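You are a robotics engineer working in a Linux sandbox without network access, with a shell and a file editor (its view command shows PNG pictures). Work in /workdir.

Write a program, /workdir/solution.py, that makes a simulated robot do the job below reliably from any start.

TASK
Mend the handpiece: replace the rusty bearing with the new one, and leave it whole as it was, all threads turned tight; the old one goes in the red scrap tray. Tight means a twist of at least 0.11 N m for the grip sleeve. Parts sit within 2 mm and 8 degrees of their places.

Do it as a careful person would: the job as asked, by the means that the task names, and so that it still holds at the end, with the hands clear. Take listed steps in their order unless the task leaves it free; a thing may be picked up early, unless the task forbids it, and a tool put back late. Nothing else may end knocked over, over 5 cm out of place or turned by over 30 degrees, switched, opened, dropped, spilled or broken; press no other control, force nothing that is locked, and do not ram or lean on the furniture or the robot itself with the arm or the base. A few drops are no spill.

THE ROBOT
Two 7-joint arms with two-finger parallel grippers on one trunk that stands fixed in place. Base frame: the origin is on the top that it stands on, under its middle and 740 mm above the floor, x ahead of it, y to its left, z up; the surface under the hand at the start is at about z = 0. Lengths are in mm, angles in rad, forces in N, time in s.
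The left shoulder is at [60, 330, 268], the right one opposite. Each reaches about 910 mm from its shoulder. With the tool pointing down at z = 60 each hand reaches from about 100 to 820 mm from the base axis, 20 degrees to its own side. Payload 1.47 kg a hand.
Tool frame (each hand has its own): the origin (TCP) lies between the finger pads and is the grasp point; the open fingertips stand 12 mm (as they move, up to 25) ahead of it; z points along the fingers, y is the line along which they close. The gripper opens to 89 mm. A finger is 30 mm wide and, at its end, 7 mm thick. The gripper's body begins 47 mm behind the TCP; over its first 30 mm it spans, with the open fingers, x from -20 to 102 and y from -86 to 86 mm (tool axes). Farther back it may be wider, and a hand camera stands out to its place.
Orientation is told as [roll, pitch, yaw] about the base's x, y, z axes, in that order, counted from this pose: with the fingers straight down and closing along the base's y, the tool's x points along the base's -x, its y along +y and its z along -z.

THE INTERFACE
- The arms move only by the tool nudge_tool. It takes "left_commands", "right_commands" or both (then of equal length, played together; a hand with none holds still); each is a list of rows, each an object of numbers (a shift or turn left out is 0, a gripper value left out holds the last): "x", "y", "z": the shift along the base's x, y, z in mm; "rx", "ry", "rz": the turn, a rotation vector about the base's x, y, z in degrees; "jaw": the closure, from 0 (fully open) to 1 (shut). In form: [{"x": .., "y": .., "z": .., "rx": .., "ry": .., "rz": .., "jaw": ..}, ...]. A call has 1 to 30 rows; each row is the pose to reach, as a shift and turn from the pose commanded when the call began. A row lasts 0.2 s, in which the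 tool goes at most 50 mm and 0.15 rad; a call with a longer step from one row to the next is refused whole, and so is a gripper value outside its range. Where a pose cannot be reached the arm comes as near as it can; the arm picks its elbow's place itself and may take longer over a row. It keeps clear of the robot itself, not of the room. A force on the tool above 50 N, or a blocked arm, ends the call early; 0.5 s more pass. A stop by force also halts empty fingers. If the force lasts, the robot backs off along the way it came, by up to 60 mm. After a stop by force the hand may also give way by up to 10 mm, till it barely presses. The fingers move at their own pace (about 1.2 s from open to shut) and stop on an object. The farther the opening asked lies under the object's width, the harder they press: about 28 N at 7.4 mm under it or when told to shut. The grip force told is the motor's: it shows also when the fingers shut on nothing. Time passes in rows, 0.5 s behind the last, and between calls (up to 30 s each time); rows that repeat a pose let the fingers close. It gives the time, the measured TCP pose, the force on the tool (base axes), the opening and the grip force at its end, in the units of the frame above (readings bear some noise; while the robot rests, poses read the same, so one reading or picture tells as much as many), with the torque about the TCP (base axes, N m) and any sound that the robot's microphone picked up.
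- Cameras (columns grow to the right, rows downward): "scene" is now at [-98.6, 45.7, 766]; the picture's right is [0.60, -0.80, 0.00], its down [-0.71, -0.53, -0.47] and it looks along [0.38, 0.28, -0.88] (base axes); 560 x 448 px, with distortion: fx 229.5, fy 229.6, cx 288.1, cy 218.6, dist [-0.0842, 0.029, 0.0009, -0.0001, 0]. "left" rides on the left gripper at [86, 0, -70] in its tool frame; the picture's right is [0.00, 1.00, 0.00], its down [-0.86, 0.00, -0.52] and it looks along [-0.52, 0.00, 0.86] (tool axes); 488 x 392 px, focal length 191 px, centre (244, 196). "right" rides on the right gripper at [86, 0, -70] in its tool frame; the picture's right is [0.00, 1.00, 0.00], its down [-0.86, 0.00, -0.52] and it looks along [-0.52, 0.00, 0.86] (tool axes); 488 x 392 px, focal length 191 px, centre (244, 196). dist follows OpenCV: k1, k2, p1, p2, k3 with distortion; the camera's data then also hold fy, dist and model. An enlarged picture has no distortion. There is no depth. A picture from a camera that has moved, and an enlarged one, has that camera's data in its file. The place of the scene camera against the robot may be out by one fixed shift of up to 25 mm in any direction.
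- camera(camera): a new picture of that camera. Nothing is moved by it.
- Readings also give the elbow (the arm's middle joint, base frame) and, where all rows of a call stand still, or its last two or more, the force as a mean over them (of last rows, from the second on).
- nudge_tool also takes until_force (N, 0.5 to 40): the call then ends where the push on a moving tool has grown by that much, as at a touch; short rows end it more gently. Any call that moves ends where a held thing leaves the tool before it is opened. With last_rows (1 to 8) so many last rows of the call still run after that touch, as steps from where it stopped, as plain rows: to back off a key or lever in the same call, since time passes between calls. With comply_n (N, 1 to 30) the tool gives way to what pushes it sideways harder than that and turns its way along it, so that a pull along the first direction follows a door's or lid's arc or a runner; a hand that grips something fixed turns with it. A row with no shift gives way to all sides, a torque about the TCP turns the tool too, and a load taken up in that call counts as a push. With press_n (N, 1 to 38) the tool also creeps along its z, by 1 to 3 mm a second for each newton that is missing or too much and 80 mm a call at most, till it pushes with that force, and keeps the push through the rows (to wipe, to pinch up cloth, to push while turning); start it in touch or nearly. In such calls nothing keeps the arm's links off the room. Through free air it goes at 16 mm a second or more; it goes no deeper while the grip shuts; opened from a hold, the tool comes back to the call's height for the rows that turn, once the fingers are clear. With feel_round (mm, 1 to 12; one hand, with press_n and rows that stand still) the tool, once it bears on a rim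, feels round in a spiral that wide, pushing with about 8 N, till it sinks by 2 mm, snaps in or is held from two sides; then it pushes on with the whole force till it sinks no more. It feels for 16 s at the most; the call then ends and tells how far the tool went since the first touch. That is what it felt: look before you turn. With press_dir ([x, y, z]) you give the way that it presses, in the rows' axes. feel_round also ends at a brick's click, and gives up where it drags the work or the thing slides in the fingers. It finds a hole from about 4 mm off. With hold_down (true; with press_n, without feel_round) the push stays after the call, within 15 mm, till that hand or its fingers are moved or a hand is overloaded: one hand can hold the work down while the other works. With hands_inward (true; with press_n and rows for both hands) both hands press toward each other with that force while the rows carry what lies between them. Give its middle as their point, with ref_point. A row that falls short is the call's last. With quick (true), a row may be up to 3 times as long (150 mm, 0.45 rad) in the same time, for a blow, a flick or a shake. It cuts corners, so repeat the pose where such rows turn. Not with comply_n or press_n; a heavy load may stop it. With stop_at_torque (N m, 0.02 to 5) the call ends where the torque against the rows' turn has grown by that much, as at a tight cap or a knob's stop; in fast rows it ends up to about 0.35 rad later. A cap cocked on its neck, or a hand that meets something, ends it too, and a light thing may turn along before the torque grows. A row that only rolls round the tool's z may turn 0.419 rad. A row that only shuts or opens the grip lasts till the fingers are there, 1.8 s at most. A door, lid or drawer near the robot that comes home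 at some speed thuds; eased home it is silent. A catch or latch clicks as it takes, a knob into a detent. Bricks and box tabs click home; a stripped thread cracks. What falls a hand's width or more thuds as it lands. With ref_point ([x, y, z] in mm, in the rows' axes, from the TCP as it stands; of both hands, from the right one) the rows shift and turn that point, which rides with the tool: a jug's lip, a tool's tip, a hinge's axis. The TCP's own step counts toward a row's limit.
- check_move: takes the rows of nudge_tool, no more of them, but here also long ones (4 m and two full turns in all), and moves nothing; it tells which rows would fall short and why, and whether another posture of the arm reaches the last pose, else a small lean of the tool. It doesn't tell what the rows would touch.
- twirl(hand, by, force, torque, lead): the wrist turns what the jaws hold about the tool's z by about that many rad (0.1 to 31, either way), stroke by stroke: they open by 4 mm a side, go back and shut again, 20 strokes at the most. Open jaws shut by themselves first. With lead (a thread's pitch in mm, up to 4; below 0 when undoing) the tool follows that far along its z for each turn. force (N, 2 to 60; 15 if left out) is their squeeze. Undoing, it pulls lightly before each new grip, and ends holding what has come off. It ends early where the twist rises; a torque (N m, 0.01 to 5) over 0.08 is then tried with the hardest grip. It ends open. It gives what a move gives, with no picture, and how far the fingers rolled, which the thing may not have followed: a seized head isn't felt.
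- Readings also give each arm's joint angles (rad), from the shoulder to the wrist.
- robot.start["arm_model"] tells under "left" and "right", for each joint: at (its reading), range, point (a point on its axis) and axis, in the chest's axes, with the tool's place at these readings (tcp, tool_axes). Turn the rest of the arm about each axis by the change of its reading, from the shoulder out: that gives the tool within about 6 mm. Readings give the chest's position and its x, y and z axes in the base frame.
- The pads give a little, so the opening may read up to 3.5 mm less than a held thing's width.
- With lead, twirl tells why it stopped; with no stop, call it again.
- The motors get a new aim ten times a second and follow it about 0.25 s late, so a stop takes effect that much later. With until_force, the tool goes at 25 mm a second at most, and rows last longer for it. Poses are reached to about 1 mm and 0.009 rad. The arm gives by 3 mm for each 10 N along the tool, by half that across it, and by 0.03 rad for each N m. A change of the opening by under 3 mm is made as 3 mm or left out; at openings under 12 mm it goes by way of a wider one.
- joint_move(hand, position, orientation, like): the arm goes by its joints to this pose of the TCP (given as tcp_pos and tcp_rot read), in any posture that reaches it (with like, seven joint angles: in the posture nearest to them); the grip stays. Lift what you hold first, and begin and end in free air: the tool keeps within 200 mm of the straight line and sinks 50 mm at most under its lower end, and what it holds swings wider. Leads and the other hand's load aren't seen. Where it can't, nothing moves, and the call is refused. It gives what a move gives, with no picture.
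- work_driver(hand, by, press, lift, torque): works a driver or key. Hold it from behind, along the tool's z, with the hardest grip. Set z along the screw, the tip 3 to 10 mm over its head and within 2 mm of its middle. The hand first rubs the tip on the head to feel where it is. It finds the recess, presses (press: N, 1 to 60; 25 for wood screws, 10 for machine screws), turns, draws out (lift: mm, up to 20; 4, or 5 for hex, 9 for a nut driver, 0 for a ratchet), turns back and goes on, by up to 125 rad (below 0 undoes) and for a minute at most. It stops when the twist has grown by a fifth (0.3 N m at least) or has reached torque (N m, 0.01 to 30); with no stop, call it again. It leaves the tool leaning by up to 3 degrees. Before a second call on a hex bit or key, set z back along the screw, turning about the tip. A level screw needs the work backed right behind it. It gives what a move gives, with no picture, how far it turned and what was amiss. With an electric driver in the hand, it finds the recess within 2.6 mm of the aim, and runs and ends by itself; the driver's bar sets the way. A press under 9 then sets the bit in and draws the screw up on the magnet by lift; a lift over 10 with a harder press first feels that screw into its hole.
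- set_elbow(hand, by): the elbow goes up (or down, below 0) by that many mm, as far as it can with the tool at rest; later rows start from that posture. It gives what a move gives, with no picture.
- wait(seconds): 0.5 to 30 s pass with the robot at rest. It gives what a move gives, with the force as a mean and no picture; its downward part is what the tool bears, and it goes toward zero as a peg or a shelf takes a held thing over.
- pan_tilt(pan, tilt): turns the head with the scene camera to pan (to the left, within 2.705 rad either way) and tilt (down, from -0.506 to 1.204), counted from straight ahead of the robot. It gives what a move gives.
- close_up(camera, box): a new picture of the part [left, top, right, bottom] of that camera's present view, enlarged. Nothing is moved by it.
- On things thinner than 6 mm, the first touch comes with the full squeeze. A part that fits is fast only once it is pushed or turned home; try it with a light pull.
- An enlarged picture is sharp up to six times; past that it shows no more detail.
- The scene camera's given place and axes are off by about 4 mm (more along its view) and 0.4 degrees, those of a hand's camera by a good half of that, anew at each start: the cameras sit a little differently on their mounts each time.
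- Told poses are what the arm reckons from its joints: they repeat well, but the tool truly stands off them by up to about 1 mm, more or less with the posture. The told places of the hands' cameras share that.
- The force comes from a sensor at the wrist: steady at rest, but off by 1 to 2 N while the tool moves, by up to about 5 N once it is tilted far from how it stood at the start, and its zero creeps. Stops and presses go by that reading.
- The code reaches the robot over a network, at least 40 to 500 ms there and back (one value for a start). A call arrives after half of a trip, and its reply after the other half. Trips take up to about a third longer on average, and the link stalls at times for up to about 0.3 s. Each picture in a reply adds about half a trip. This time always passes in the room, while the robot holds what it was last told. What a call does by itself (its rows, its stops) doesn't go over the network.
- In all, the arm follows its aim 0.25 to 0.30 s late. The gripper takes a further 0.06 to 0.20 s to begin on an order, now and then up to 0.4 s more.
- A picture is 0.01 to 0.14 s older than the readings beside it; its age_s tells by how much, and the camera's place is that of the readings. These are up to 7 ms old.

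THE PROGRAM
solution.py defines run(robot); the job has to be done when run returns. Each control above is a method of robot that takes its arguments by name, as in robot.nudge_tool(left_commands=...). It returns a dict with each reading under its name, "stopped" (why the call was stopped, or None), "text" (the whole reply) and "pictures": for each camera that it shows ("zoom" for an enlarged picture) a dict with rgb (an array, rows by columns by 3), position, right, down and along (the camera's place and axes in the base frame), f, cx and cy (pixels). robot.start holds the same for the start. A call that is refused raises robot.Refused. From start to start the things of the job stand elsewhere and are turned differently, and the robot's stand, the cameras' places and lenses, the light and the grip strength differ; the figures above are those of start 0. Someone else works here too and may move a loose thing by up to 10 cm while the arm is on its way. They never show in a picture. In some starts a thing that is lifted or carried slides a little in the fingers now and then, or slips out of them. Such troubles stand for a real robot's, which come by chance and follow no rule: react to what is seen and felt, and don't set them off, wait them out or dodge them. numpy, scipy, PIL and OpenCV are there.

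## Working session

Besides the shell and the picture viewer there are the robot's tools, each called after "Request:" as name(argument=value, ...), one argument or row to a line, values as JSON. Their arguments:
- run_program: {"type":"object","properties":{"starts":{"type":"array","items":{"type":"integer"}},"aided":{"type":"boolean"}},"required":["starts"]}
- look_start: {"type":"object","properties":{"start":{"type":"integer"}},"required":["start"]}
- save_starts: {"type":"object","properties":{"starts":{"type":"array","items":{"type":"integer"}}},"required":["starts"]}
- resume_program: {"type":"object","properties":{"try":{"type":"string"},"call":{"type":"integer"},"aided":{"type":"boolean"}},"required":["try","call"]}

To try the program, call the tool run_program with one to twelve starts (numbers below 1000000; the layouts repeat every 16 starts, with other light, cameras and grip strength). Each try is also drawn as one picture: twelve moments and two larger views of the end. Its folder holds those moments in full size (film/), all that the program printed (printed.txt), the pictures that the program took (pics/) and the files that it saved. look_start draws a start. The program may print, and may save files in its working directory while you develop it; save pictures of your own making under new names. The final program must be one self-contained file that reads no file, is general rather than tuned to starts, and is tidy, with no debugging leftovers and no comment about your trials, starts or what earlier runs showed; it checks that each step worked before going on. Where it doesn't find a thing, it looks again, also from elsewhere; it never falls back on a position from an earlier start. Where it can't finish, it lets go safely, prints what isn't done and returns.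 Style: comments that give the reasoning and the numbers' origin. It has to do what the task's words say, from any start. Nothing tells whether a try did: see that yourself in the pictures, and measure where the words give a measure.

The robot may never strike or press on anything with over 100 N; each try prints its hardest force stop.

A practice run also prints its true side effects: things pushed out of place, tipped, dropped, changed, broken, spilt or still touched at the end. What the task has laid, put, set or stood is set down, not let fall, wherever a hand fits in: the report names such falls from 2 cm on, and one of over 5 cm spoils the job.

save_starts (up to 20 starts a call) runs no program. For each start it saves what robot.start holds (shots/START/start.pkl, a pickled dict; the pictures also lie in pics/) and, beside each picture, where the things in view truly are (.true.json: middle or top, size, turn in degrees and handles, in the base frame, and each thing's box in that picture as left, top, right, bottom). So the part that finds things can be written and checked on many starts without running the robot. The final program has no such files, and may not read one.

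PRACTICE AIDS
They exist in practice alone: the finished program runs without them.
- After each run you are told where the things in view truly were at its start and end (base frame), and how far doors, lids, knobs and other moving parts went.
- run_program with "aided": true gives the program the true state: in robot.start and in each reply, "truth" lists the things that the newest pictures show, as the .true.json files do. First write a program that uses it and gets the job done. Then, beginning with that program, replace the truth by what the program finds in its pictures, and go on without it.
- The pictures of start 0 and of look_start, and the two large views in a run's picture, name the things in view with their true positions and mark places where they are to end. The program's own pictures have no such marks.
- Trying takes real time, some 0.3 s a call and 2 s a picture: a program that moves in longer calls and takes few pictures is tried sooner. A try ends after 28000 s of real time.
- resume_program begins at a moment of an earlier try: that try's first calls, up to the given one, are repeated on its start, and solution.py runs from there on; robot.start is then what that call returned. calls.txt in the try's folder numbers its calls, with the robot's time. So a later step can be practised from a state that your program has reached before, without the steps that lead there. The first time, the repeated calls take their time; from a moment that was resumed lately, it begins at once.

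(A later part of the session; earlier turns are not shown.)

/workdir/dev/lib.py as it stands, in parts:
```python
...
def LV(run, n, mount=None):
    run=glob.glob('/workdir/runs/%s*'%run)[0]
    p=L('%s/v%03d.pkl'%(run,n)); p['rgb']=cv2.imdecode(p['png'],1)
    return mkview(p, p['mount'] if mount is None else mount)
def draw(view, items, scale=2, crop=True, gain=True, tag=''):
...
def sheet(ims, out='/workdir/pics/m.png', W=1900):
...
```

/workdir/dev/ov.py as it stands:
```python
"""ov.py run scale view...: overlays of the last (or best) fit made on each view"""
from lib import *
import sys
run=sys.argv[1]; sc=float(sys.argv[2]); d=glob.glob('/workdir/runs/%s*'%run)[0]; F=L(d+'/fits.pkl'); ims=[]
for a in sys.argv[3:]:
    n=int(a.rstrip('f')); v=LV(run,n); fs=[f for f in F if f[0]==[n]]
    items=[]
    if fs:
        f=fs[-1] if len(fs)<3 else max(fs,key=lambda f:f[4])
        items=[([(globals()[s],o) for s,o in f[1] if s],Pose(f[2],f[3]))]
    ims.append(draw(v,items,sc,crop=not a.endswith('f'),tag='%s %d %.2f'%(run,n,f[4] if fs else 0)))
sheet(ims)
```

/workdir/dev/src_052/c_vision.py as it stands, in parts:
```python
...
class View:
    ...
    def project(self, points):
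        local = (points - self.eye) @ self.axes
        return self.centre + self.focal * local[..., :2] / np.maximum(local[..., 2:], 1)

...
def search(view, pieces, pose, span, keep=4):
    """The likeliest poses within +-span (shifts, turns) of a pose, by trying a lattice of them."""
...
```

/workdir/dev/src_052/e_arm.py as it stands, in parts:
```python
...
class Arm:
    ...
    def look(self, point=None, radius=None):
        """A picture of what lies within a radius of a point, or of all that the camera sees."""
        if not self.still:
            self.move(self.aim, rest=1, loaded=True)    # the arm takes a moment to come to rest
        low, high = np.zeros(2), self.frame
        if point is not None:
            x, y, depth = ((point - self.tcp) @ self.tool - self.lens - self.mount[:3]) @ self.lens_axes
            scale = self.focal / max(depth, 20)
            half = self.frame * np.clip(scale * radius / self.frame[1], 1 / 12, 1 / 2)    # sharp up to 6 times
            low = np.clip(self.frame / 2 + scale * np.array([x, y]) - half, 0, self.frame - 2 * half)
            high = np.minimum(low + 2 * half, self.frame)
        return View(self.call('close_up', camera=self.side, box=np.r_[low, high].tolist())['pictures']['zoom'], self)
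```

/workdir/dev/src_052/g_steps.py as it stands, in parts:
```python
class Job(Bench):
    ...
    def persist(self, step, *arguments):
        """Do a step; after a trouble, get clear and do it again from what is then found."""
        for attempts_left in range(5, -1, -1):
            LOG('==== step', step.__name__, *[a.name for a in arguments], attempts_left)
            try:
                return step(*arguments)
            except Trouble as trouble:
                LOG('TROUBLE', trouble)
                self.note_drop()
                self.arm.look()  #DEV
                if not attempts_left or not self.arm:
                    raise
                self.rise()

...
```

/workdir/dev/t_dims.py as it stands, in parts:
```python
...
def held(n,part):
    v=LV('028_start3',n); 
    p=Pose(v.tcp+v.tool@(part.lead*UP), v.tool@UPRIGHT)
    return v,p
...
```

```bash
cd /workdir && cat dev/footer.py dev/tail.py dev/sync.py dev/drop.py; grep -n "feel_in" -A22 src/g_steps.py | sed -n 1,40p; grep "#### state" runs/053_start81/log.txt
```

```text
# ---- development hooks ----
import pickle as _pk, time as _tm
_n = [0]
_log = open('log.txt', 'w')
def LOG(*a):
    _log.write(' '.join(str(np.round(x, 2).tolist()) if isinstance(x, (np.ndarray, float, np.floating)) else str(x) for x in a) + '\n'); _log.flush()
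_vinit = View.__init__
def _vi(self, picture, arm):
    _vinit(self, picture, arm)
    _n[0] += 1; self.id = _n[0]
    d = {k: picture[k] for k in ('position', 'right', 'down', 'along', 'f', 'cx', 'cy')}
    d.update(png=cv2.imencode('.png', np.asarray(picture['rgb'], np.uint8))[1], pose=(arm.tcp, arm.tool), w=arm.opening, mount=arm.mount.copy(), lens=(arm.lens, arm.lens_axes))
    _pk.dump(d, open('v%03d.pkl' % _n[0], 'wb'))
    LOG('view', _n[0])
View.__init__ = _vi
_read = Arm.read
def _rd(self, reply):
    _read(self, reply)
    txt = [l for l in reply.get('text', '').split('\n') if l.strip() and 'joints allow' not in l and 'force on the tool changed' not in l and not l.startswith(('time_s', 'left_', 'right_', 'chest', 'head pan'))]
    if not reply.get('pictures'):
        LOG('  %s t%.0f c%d' % (self.side[0], reply['time_s'], _calls[0]), self.tcp, 'b%.0f' % math.degrees(math.atan2(self.tool[1, 0], self.tool[0, 0])), 'tilt', (1000*self.tool[:2, 2]).round(), 'F', self.force, 'q137', np.array(self.joints)[[0, 2, 6]].round(1), 'w', self.opening, ' | '.join(txt)[:400])
    return reply
Arm.read = _rd
_truth = {}
def _tr(reply):
    out = []
    for t in reply.get('truth') or []:
        v = (tuple(t.get('centre', t.get('top', ()))), t.get('tilt'))
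        if t['name'] == 'grip sleeve' and _truth.get('turn') != t.get('yaw'): _truth['turn'] = t.get('yaw'); LOG('   TURN', {k: x for k, x in t.items() if k not in ('box', 'name')})
        if _truth.get(t['name']) != v: out.append('%s %s tilt %s' % (t['name'], list(map(int, v[0])), v[1]))
        _truth[t['name']] = v
    if out: LOG('   TRUE', '; '.join(out))
class _Spy:
    def __init__(s, r): s._r = r; s.n = 0; _tr(r.start)
    def __getattr__(s, k):
        f = getattr(s._r, k)
        if not callable(f) or k == 'Refused': return f
        def g(**kw):
            rep = f(**kw); s.n += 1; _calls[0] = s.n; _tr(rep); return rep
        return g
_calls = [0]
_fit = fit; _refine = refine; _depth = [0]; _fits = []
def _keep(views, pieces, pose):
    names = {id(v): k for k, v in globals().items() if isinstance(v, (Turned, Slab))}
    _fits.append(([getattr(v, 'id', 0) for v in views], [(names.get(id(s)), o) for s, o in pieces], pose.origin.copy(), pose.axes.copy(), pose.match))
    _pk.dump(_fits, open('fits.pkl', 'wb'))
def fit(view, pieces, pose, span):
    _depth[0] += 1
    try: r = _fit(view, pieces, pose, span)
    finally: _depth[0] -= 1
    _keep([view], pieces, r); return r
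def refine(views, pieces, *a, **k):
    r = _refine(views, pieces, *a, **k)
    if not _depth[0]: _keep(views, pieces, r[0])
    return r

_PARTS = {p.name: p for p in (BUR, CAP, SLEEVE, COLLAR, OLD, NEW)}
class _P(_pk.Pickler):
    def persistent_id(s, o):
        if isinstance(o, Part): return ('part', o.name)
        if isinstance(o, _Spy): return ('robot',)
        if isinstance(o, (Pose, Plan, Arm)): return ('obj', type(o).__name__, id(o), {k: v for k, v in o.__dict__.items() if k != 'reply'})
def KEEP(job, steps):
    with open('state_%02d.pkl' % len(steps), 'wb') as f: _P(f).dump(job.__dict__)
    LOG('#### state', len(steps), 'call', _calls[0], steps[0][0])
_FROM = None
def RESUME(job, steps):
    return steps if _FROM is None else steps[-int(_FROM[-6:-4]):]
_jinit = Job.__init__
def _ji(self, robot):
    if _FROM is None: return _jinit(self, robot)
    made = {}
    class U(_pk.Unpickler):
        def persistent_load(s, p):
            if p[0] == 'part': return _PARTS[p[1]]
            if p[0] == 'robot': return robot
            if p[2] not in made:
                o = made[p[2]] = object.__new__(globals()[p[1]]); o.__dict__.update(p[3])
            return made[p[2]]
    self.__dict__.update(U(open(_FROM, 'rb')).load())
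    self.arm.reply = {'stopped': None, 'text': ''}
Job.__init__ = _ji
_ji2 = Job.__init__
def _ji3(self, robot):
    _ji2(self, robot)
    if _FROM and 'back' not in self.__dict__: self.back = self.axis[0] + 214; self.lost_at = None
    for a in self.arms: a.__dict__.setdefault('holding', 0.0)
Job.__init__ = _ji3
_ji8 = Job.__init__
def _ji9(self, robot):
    _ji8(self, robot)
    self.__dict__.setdefault('barred', []); self.__dict__.setdefault('laying', None); self.__dict__.setdefault('tray_tries', 2)
    for a in self.arms: a.__dict__.setdefault('spare', 5.0)
    for p in (self.stand, self.board, self.tray):
        if p is not None: p.__dict__.setdefault('frame', p.axes); p.__dict__.setdefault('tilt', 0.0)
Job.__init__ = _ji9

_run = run
def run(robot):
    import traceback
    try: _run(_Spy(robot))
    except Exception as e:
        LOG(traceback.format_exc()); print('EXC', repr(e)[:200])
_jis = Job.__init__
def _jis2(self, robot):
    _jis(self, robot); self.arm.read(robot.start); self.arm.forget_aim()
Job.__init__ = _jis2

# ---- dev: let go of parts in mid air at random moments ----
import random as _rnd
_DROP = dict(p=0.14, most=1, parts=None)
_dropped = {}; _job = []; _rng = _rnd.Random()
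_ji4 = Job.__init__
def _ji5(self, robot):
    _ji4(self, robot); _job.append(self); _rng.seed(_DROP.get('seed', 0) + int(1e3 * self.arms[0].lens.sum() + 10 * self.arms[0].tcp.sum() + np.sum(robot.start['pictures']['left']['rgb'] if 'left' in robot.start['pictures'] else 0)))
Job.__init__ = _ji5
_play = Arm.play
def _pl(self, poses, opening=None, loaded=False, **options):
    j = _job[0]; p = j.held
    if p and opening is None and not loaded and 'step' not in options and _dropped.get(p.name, 0) < _DROP['most'] and j.laying is None \
            and (_DROP['parts'] is None or p.name in _DROP['parts']) and j.foot()[2] > (165 if apart(self.aim, j.axis) < 20 else 30) and (apart(self.aim, j.axis) > 8 or len(poses) > 3) and _rng.random() < _DROP['p'] * (1 + len(poses) / 6):
        _dropped[p.name] = _dropped.get(p.name, 0) + 1
        k = _rng.randrange(len(poses))
        if k: _play(self, poses[:k])
        LOG('@@@@ dropping', p.name, j.foot())
        _play(self, poses[k:k + 3], p.width + 8, loaded=True)
        _play(self, [(self.aim, self.aim_tool)], 0, loaded=True)
        return False
    return _play(self, poses, opening, loaded, **options)
Arm.play = _pl
_ji6 = Job.__init__
def _ji7(self, robot):
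    _ji6(self, robot)
    if _DROP['parts'] is None:
        _DROP['parts'] = _rng.sample(_DROP.get('among', sorted(_PARTS)), _DROP.get('count', 2))
    LOG('@@ will drop', _DROP['parts'])
Job.__init__ = _ji7
111:    def feel_in(self, mouth, tool, pitch, eased):
112-        """Lower the held part 5 mm into or over a mouth. From its rim, try again a little aside."""
113-        for radius, angle in [(0, 0)] + [(1, k * 1.05) for k in range(6)] + [(2, k * 0.63) for k in range(10)]:
114-            aside = pitch * radius * toward(bearing_of(tool) + angle)
115-            self.carry_to(mouth + aside + 5 * UP, tool)
116-            self.unloaded = self.arm.force.copy()
117-            met = self.lower(mouth[2] - 5, step=0.6)
118-            LOG('entry', self.held.name, aside, met)
119-            if met is None or (eased and self.ease(-3, eased, wring=0.4)):
120-                return
121-            self.arm.move(self.arm.aim + 4 * UP, loaded=True)
122-            self.see_held()
123-        raise Trouble('the %s does not find its way in' % self.held.name)
124-
125-    # ---- at the handpiece ----
126-
127-    def work_tool(self, lean=0.0):
128-        return self.stance(at(self.axis, 120), lean=lean)
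129-
130-    def stroke_tool(self, way):
131-        """The tool's axes at the start of a stroke on the sleeve, 1 to screw it down and -1 to undo it.
132-        The camera sweeps the side that faces away from the arm's base."""
133-        return facing(self.arm.polar(self.axis)[0] + way * STROKE / 2)
--
249:        self.feel_in(at(self.axis, SPINDLE_TOP), tool, 1.0, 15 if part is NEW else 8)
250-        self.push_down(part)
251-        self.mounted.append(part)
252-
253-    def push_down(self, part):
254-        """Take the held part down the spindle as far as it goes by the grip alone, and let it go."""
255-        goal = part.seat + part.rests
256-        if part is NEW:
257-            # A leaning hand only starts the bearing; it is wrung home with an upright one.
258-            self.ease(-3 if self.held_lean() > 0.02 else goal - 1 - self.foot()[2], 17, wring=0.6)
259-        while part is not NEW and self.foot()[2] > goal + 1:
260-            if self.foot()[2] < goal + 6 or self.lower(goal + 4, step=2.5, force=4) is None:
261-                self.lower(goal - 1.5, step=0.6)
262-            if self.foot()[2] > goal + 1 and not self.ease(-min(self.foot()[2] - goal, 4), 10, wring=0.3):
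263-                break
264-        if part is BUR:
#### state 12 call 0 find the handpiece, the parts board and the scrap tray
#### state 11 call 7 measure the camera
#### state 10 call 30 take off the bur
#### state 9 call 58 take off the dust cap
#### state 8 call 93 take off the grip sleeve
#### state 7 call 133 take off the collar
#### state 6 call 164 take off the rusty bearing
#### state 5 call 227 fit the new bearing
#### state 4 call 282 fit the collar
#### state 3 call 318 fit the grip sleeve
#### state 2 call 377 fit the dust cap
#### state 1 call 432 fit the bur
```

```bash
cd /workdir && ./py dev/ov.py 053_start81 1 68 69 70 71 72 73 && echo ok
```

```text
Traceback (most recent call last):
  File "/workdir/dev/ov.py", line 11, in <module>
    ims.append(draw(v,items,sc,crop=not a.endswith('f'),tag='%s %d %.2f'%(run,n,f[4] if fs else 0)))
               ~~~~^^^^^^^^^^^^^^^^^^^^^^^^^^^^^^^^^^^^^^^^^^^^^^^^^^^^^^^^^^^^^^^^^^^^^^^^^^^^^^^^
  File "/workdir/dev/lib.py", line 18, in draw
    e=pose.edges(pieces,view)
  File "<string>", line 245, in edges
ValueError: need at least one array to concatenate
```

```bash
cd /workdir && cat dev/ov.py dev/lib.py; ./py dev/ov.py 053_start81 1 68 69 70 71 72 && echo ok
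```

```text
"""ov.py run scale view...: overlays of the last (or best) fit made on each view"""
from lib import *
import sys
run=sys.argv[1]; sc=float(sys.argv[2]); d=glob.glob('/workdir/runs/%s*'%run)[0]; F=L(d+'/fits.pkl'); ims=[]
for a in sys.argv[3:]:
    n=int(a.rstrip('f')); v=LV(run,n); fs=[f for f in F if f[0]==[n]]
    items=[]
    if fs:
        f=fs[-1] if len(fs)<3 else max(fs,key=lambda f:f[4])
        items=[([(globals()[s],o) for s,o in f[1] if s],Pose(f[2],f[3]))]
    ims.append(draw(v,items,sc,crop=not a.endswith('f'),tag='%s %d %.2f'%(run,n,f[4] if fs else 0)))
sheet(ims)
import glob, pickle, time
exec("".join(open(_f).read() for _f in sorted(glob.glob("/workdir/src/[a-y]_*.py"))))
def L(f): return pickle.load(open(f,'rb'))
from types import SimpleNamespace as NS
_N=np.array([[0,1,0],[-0.856,0,-0.517],[-0.517,0,0.856]]).T; _u,_,_vt=np.linalg.svd(_N); NOM=(np.array([86,0,-70.]),_u@_vt)
def mkview(p, mount):
    l=p.get('lens',NOM)
    return View(p, NS(tcp=p['pose'][0],tool=p['pose'][1],opening=p['w'],lens=l[0],lens_axes=l[1],mount=mount))
def oldview(f, mount=np.zeros(6)): return mkview(L(f), mount)
def LV(run, n, mount=None):
    run=glob.glob('/workdir/runs/%s*'%run)[0]
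    p=L('%s/v%03d.pkl'%(run,n)); p['rgb']=cv2.imdecode(p['png'],1)
    return mkview(p, p['mount'] if mount is None else mount)
def draw(view, items, scale=2, crop=True, gain=True, tag=''):
    im=np.clip(255*(view.rgb/max(np.percentile(view.rgb,99),1))**0.6,0,255).astype(np.uint8)[...,::-1]
    im=cv2.resize(im,None,fx=scale,fy=scale,interpolation=cv2.INTER_CUBIC); allp=[]
    for pieces,pose in items:
        e=pose.edges(pieces,view)
        if not len(e[0]): continue
        px,n=pose.outline(e,view); allp.append(px)
        for q in px: cv2.circle(im,tuple(((q+0.5)*scale*16-8).astype(int)),14,(0,255,0),-1,cv2.LINE_AA,4)
    if crop and allp:
        a=np.vstack(allp); lo=np.maximum((a.min(0)-15)*scale,0).astype(int); hi=((a.max(0)+15)*scale).astype(int)
        im=im[lo[1]:hi[1],lo[0]:hi[0]].copy()
    cv2.putText(im,tag,(2,12),0,0.45,(0,255,255))
    return im
def sheet(ims, out='/workdir/pics/m.png', W=1900):
    rows=[[]]
    for i in ims:
        if sum(j.shape[1]+4 for j in rows[-1])+i.shape[1]>W and rows[-1]: rows.append([])
        rows[-1].append(i)
    R=[]
    for r in rows:
        H=max(i.shape[0] for i in r); x=np.hstack([np.pad(i,((0,H-i.shape[0]+4),(0,4),(0,0))) for i in r]); R.append(x)
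    W=max(r.shape[1] for r in R)
    cv2.imwrite(out,np.vstack([np.pad(r,((0,0),(0,W-r.shape[1]),(0,0))) for r in R]))
def one(shape,z=0): return [(shape,np.array([0,0,z],float))]
def LOG(*a): pass
ok
```

View /workdir/pics/m.png

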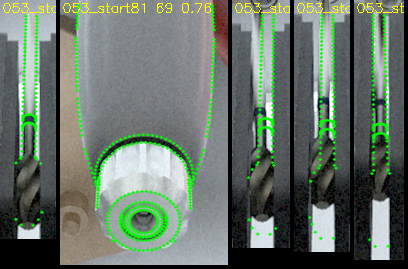

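```bash
cd /workdir && ./py dev/ov.py 053_start81 1.2 68f 69f 70f 71f 72f && echo ok
```

```text
ok
```

View /workdir/pics/m.png

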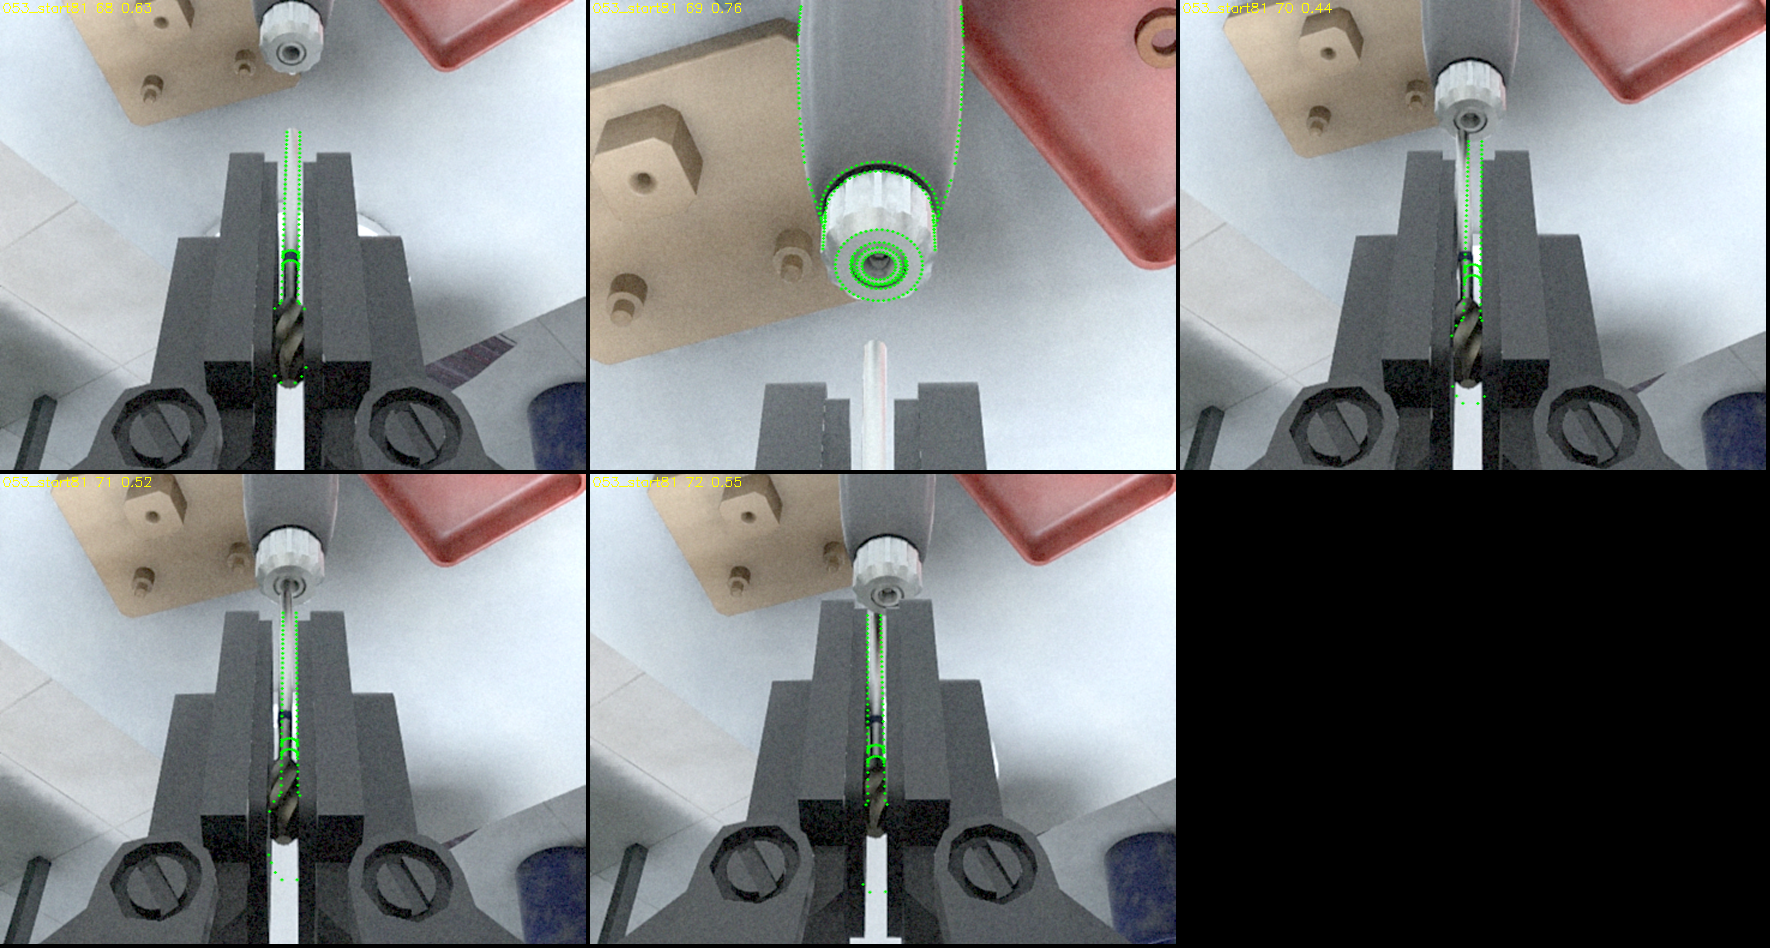

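View /workdir/runs/052_start84/film.png

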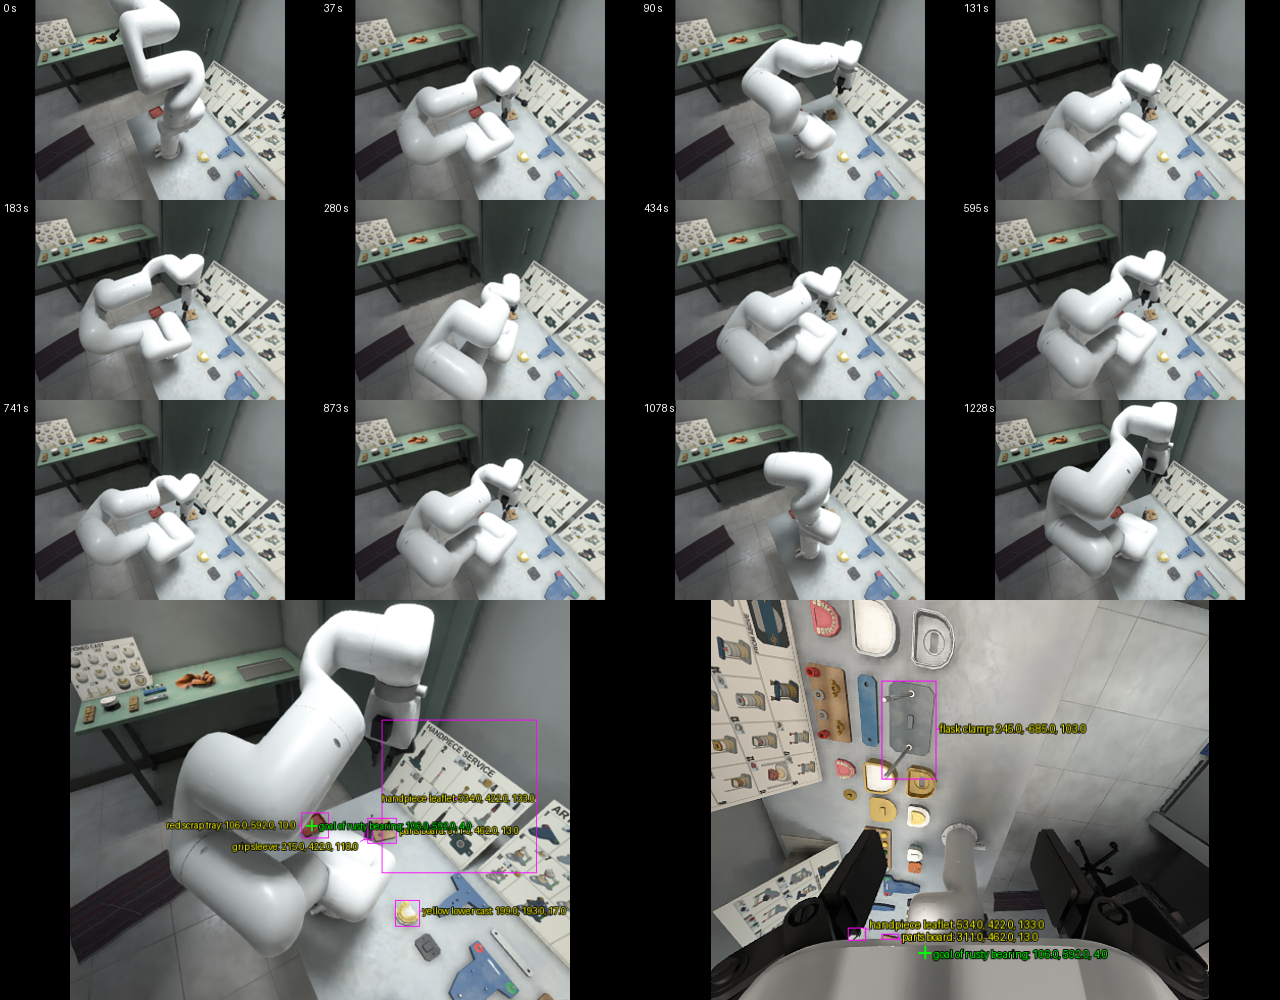

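```bash
cd /workdir && ls runs/052_start84 runs/052_start84/pics | head -30; ls runs/052_start84/pics | wc -l; grep -v "nudge_tool$" runs/052_start84/calls.txt | awk '{printf "%s:%s:%s  ", $1,$2,$4}' | sed 's/close_up/C/g' | fold -w 200
```

```text
runs/052_start84:
calls.txt
film
film.png
pics
printed.txt
solution.py

runs/052_start84/pics:
000_left.json
000_left.png
000_right.json
000_right.png
000_scene.json
000_scene.png
005_zoom.json
005_zoom.png
006_zoom.json
006_zoom.png
011_zoom.json
011_zoom.png
013_zoom.json
013_zoom.png
019_zoom.json
019_zoom.png
022_zoom.json
022_zoom.png
026_zoom.json
026_zoom.png
030_zoom.json
192
1:2.7:joint_move  2:4.0:joint_move  4:5.5:C  5:6.4:C  6:12.2:joint_move  7:15.8:joint_move  9:17.4:C  10:18.9:C  11:25.4:joint_move  14:31.2:C  17:34.8:C  20:38.7:C  23:42.6:C  26:46.5:C  29:50.5:C  3
2:54.4:C  36:69.2:C  37:70.5:C  47:86.8:C  48:87.3:C  49:90.1:C  53:95.5:C  54:96.2:C  65:115.9:C  69:120.5:C  70:121.5:C  89:152.2:C  100:173.6:C  104:178.8:C  105:179.7:C  111:211.7:twirl  113:228.7
:twirl  115:245.7:twirl  117:262.7:twirl  119:279.7:twirl  121:297.0:twirl  123:311.9:twirl  133:332.6:C  140:348.0:C  144:353.0:C  145:353.8:C  159:379.2:C  167:394.7:C  168:395.4:C  181:427.6:C  194
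:452.4:C  205:472.6:C  209:479.4:C  218:492.9:C  222:501.2:C  223:501.7:C  228:511.4:C  236:525.7:C  241:531.1:C  265:592.9:C  269:598.7:C  270:599.3:C  276:609.1:C  284:622.5:C  289:627.9:C  298:645.
3:C  302:652.5:C  303:653.1:C  309:660.8:C  317:676.9:C  322:682.4:C  336:712.5:C  340:727.1:twirl  342:741.5:twirl  344:755.8:twirl  346:770.7:twirl  348:785.4:twirl  350:800.0:twirl  352:820.4:twirl
  354:821.8:C  374:849.9:C  375:850.4:C  381:860.7:C  389:874.6:C  394:880.1:C  402:894.4:C  425:927.7:C  426:928.2:C  431:935.9:C  432:936.4:C  443:954.4:C  448:959.8:C  460:980.8:C  465:985.8:C  466
:986.8:C  470:993.0:C  471:993.8:C  474:998.3:C  477:1003.4:C  480:1008.3:C  481:1012.2:C  490:1031.3:wait  497:1043.1:C  498:1043.9:C  501:1047.8:C  504:1052.9:C  507:1057.8:C  508:1062.2:C  517:1081
.8:wait  524:1095.3:C  539:1125.3:C  540:1126.1:C  543:1130.7:C  547:1138.3:C  551:1146.0:C  554:1153.7:C  563:1173.7:wait  570:1187.9:C  591:1223.2:C  592:1224.5:C  
```

```bash
cd /workdir && cat > dev/pics.py <<'E'
"""pics.py RUN from to [scale]: the program's own pictures of an unlogged run, by count of close_ups/call numbers"""
import sys, glob, cv2, numpy as np, json
from lib import sheet
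run, a, b = sys.argv[1], int(sys.argv[2]), int(sys.argv[3]); sc = float(sys.argv[4]) if len(sys.argv) > 4 else 0.75
d = '/workdir/runs/' + run
calls = [int(l.split()[0]) for l in open(d + '/calls.txt') if 'close_up' in l]
files = sorted(glob.glob(d + '/pics/*_zoom.png'))
ims = []
for c, f in zip(calls, files):
    if a <= c <= b:
        im = cv2.imread(f); im = np.clip(255 * (im / max(np.percentile(im, 99), 1)) ** 0.7, 0, 255).astype(np.uint8)
        im = cv2.resize(im, None, fx=sc, fy=sc, interpolation=cv2.INTER_AREA); cv2.putText(im, 'c%d' % c, (2, 14), 0, 0.5, (0, 255, 255)); ims.append(im)
print(len(calls), len(files)); sheet(ims)
E
./py dev/pics.py 052_start84 425 594 0.62
```

```text
93 93
```

View /workdir/pics/m.png

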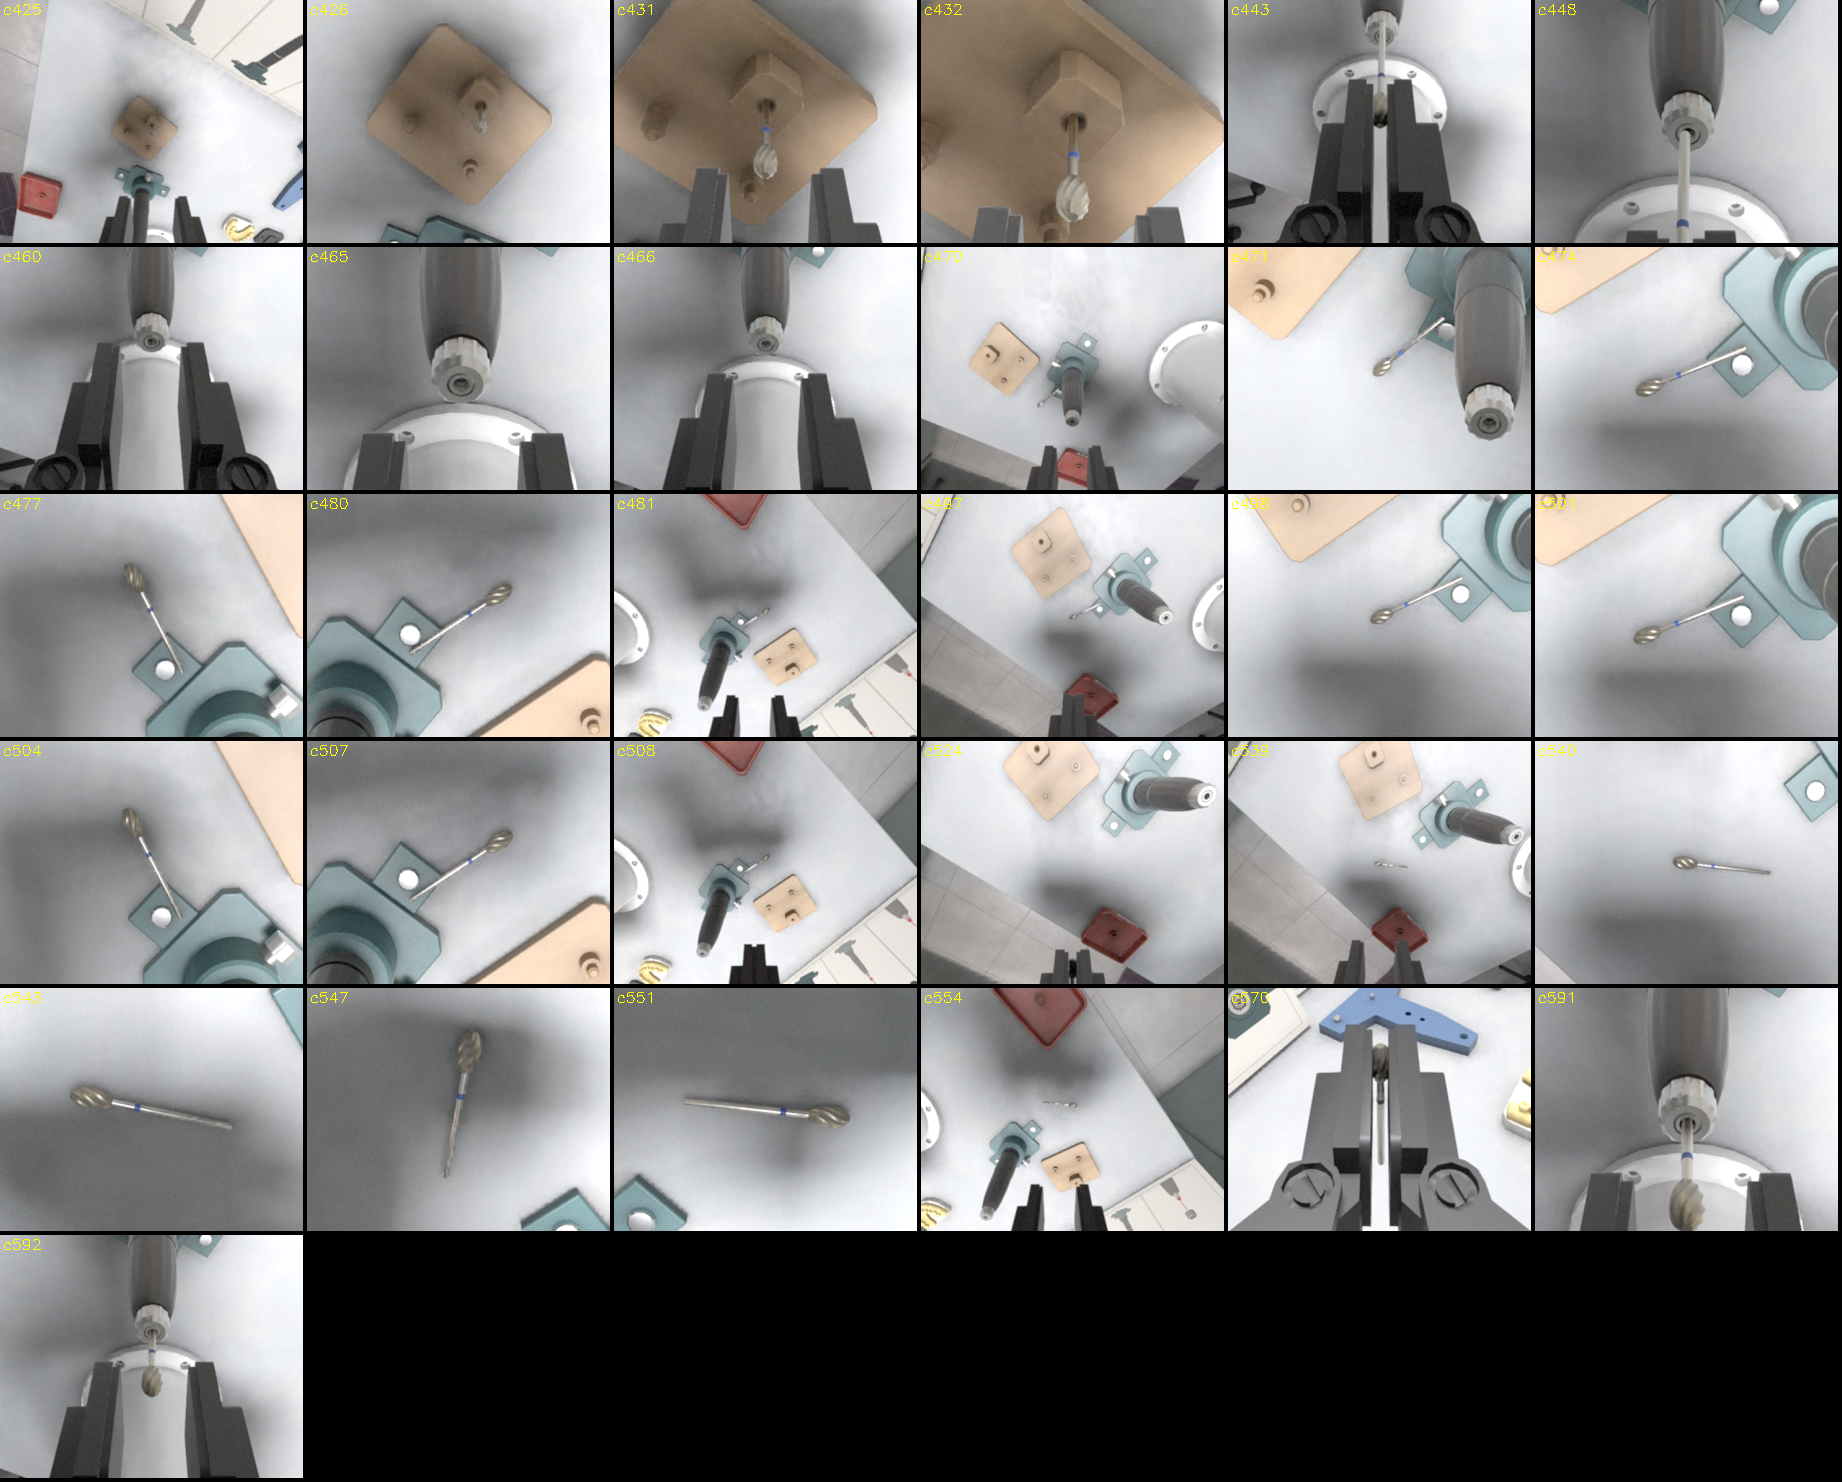

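```bash
cd /workdir && cat > dev/t_held.py <<'E'
"""collect the views of a held bur (see_held and the see_axis after it) with the truth"""
from lib import *
import re, os
rows=[]
for d in sorted(glob.glob('/workdir/runs/04[3-9]_*')+glob.glob('/workdir/runs/05*_*')):
    if not os.path.exists(d+'/log.txt'): continue
    v=0; true=None; step=''; last=None
    for l in open(d+'/log.txt'):
        if l.startswith('view '): v=int(l.split()[1])
        elif l.startswith('==== step'): step=l.split()[2]
        elif l.startswith('   TRUE'):
            m=re.search(r'trimming bur (\[.*?\]) tilt (\w+)',l)
            if m: true=(eval(m.group(1)),m.group(2))
        elif l.startswith('held bur'):
            m=re.match(r'held bur (\[.*?\]) ([-\d.]+) was (\[.*?\])',l)
            last=dict(run=os.path.basename(d),v=v,step=step,found=eval(m.group(1)),match=float(m.group(2)),was=eval(m.group(3)),true=true,axis=None,entry='?')
            rows.append(last)
        elif l.startswith('axis ') and last and v==last['v']+1: last['axis']=v
        elif l.startswith('entry bur') and last and last['entry']=='?': last['entry']=l.split()[-1]
pickle.dump(rows,open('/tmp/held.pkl','wb')); print(len(rows), sum(r['axis'] is not None for r in rows))
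ims=[]
for r in rows:
    if r['axis'] is None: continue
    v=LV(r['run'],r['axis']); foot=v.tcp+v.tool@np.array(r['found'])
    p=v.project(foot); im=draw(v,[],2,crop=False)
    q=((p+0.5)*2).astype(int)
    for s in (-1,1):
        e=((v.project(foot+s*1.175*v.tool[:,1])+0.5)*2).astype(int); cv2.line(im,tuple(e+[s*6,0]),tuple(e+[s*16,0]),(0,255,0),1)
    im=np.pad(im,((200,200),(200,200),(0,0)))[q[1]+200-70:q[1]+200+110,q[0]+200-60:q[0]+200+60].copy()
    cv2.putText(im,r['run'].replace('start','')+' '+r['entry'][:5],(1,10),0,0.38,(0,0,255)); cv2.putText(im,'%.1f %.1f'%tuple(r['found'][1:]),(1,22),0,0.38,(0,0,255)); ims.append(im)
sheet(ims)
E
./py dev/t_held.py
```

```text
196 51Traceback (most recent call last):
  File "/workdir/dev/t_held.py", line 30, in <module>
    cv2.putText(im,r['run'].replace('start','')+' '+r['entry'][:5],(1,10),0,0.38,(0,0,255)); cv2.putText(im,'%.1f %.1f'%tuple(r['found'][1:]),(1,22),0,0.38,(0,0,255)); ims.append(im)
    ~~~~~~~~~~~^^^^^^^^^^^^^^^^^^^^^^^^^^^^^^^^^^^^^^^^^^^^^^^^^^^^^^^^^^^^^^^^^^^^^^^^^^^^
cv2.error: OpenCV(4.12.0) :-1: error: (-5:Bad argument) in function 'putText'
> Overload resolution failed:
>  - Layout of the output array img is incompatible with cv::Mat
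>  - Expected Ptr<cv::UMat> for argument 'img'
```

View /workdir/pics/m.png

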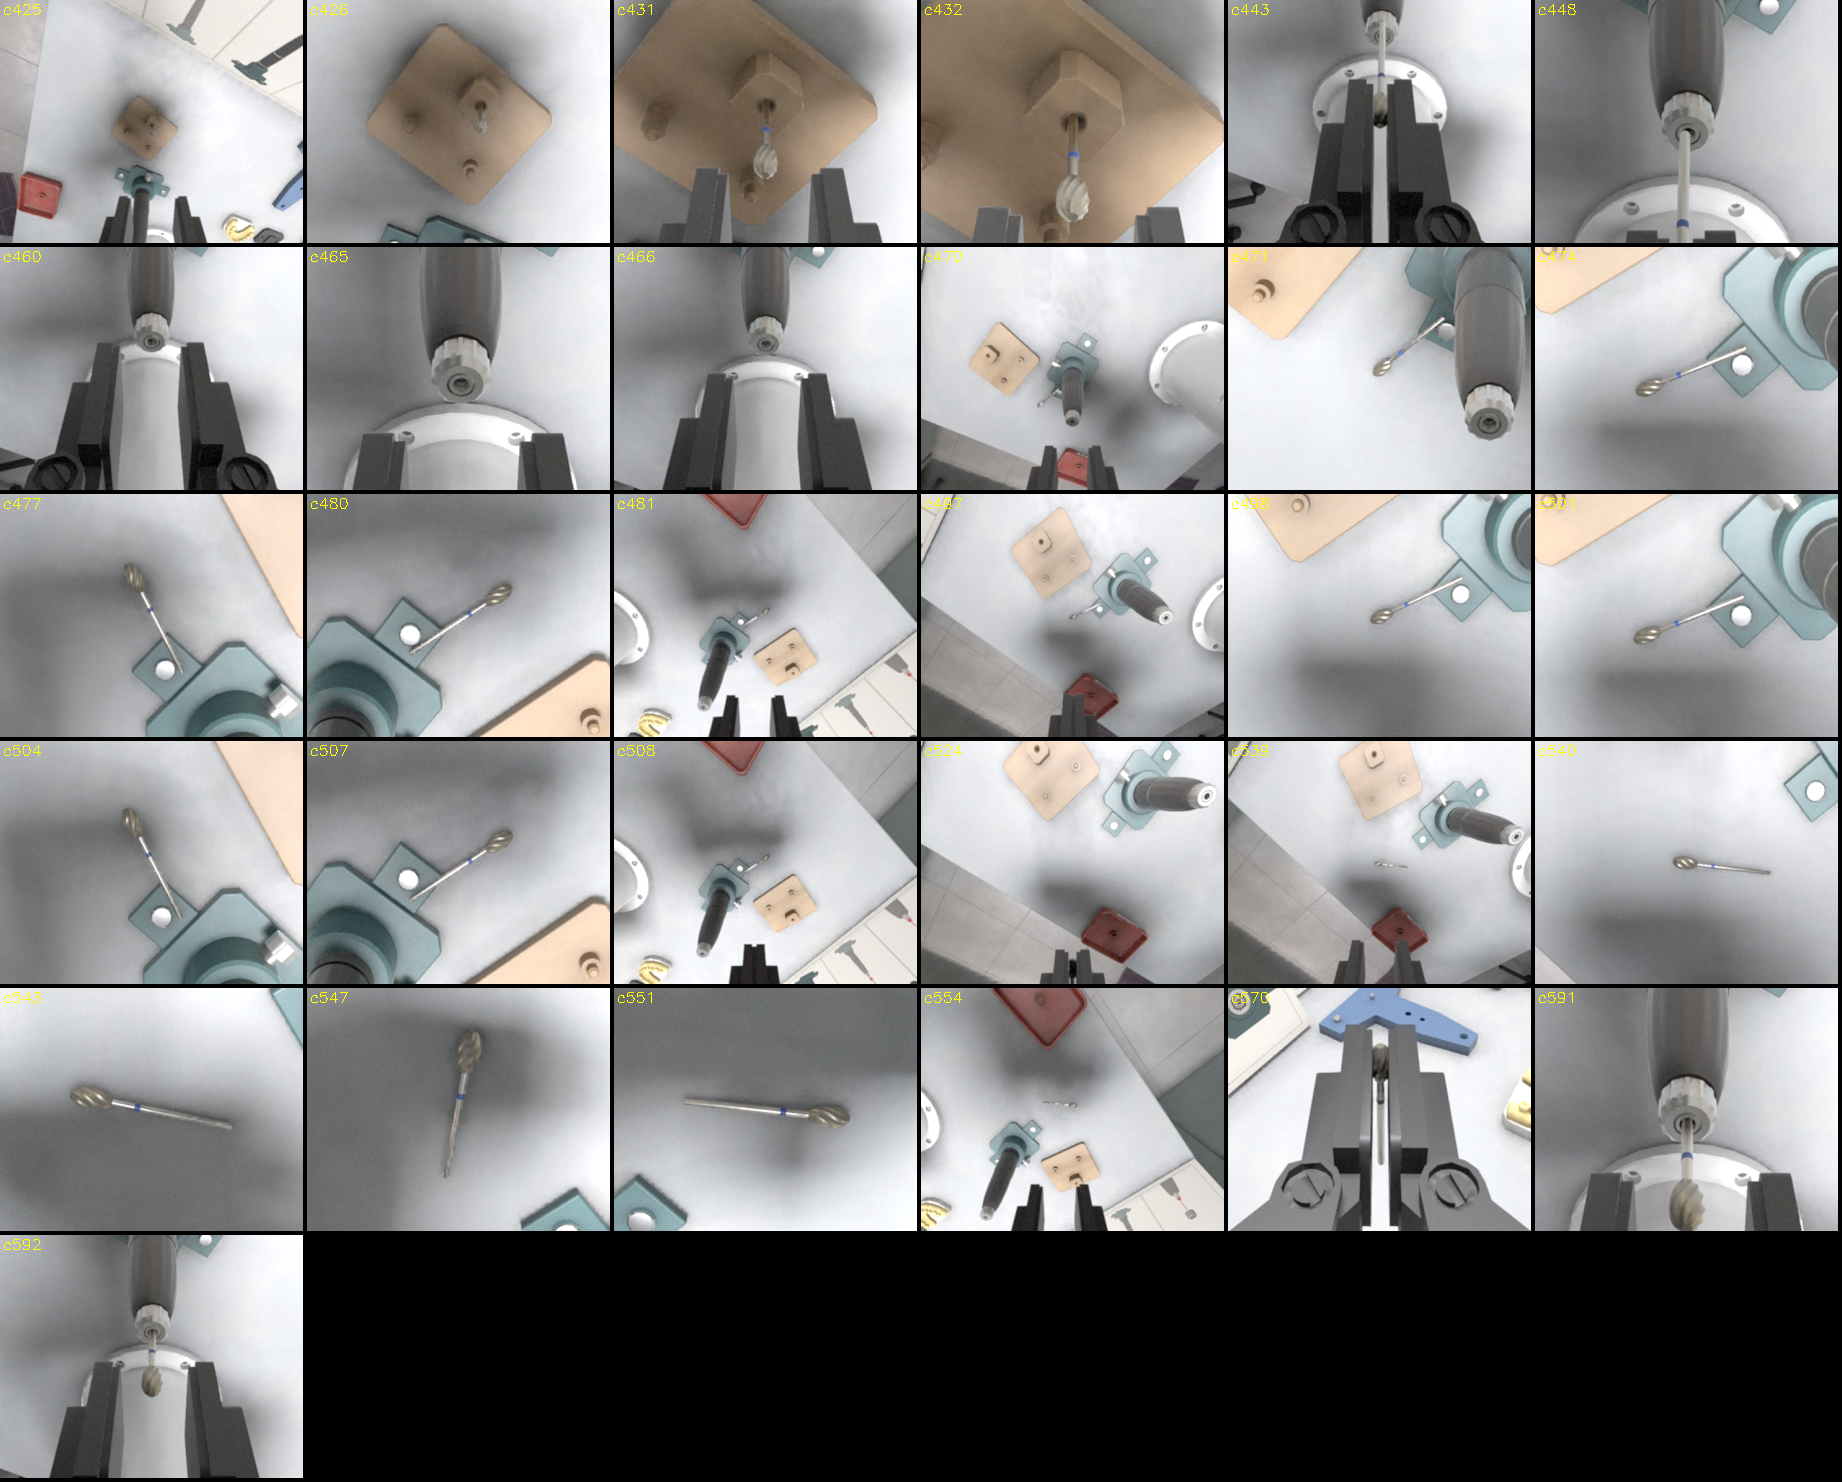

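```bash
cd /workdir && sed -i 's/q\[0\]+200-60:q\[0\]+200+60\].copy()/q[0]+200-60:q[0]+200+60]; im=np.ascontiguousarray(im)\n    if im.shape[:2]!=(180,120): print("off frame",r); continue/' dev/t_held.py && ./py dev/t_held.py
```

```text
196 51
off frame {'run': '045_start51', 'v': 25, 'step': 'remove', 'found': [-42.75, 0.3, 25.22], 'match': 0.78, 'was': [-43.42, 0.0, 25.24], 'true': ([255, 151, 202], '0'), 'axis': 26, 'entry': 'None'}
```

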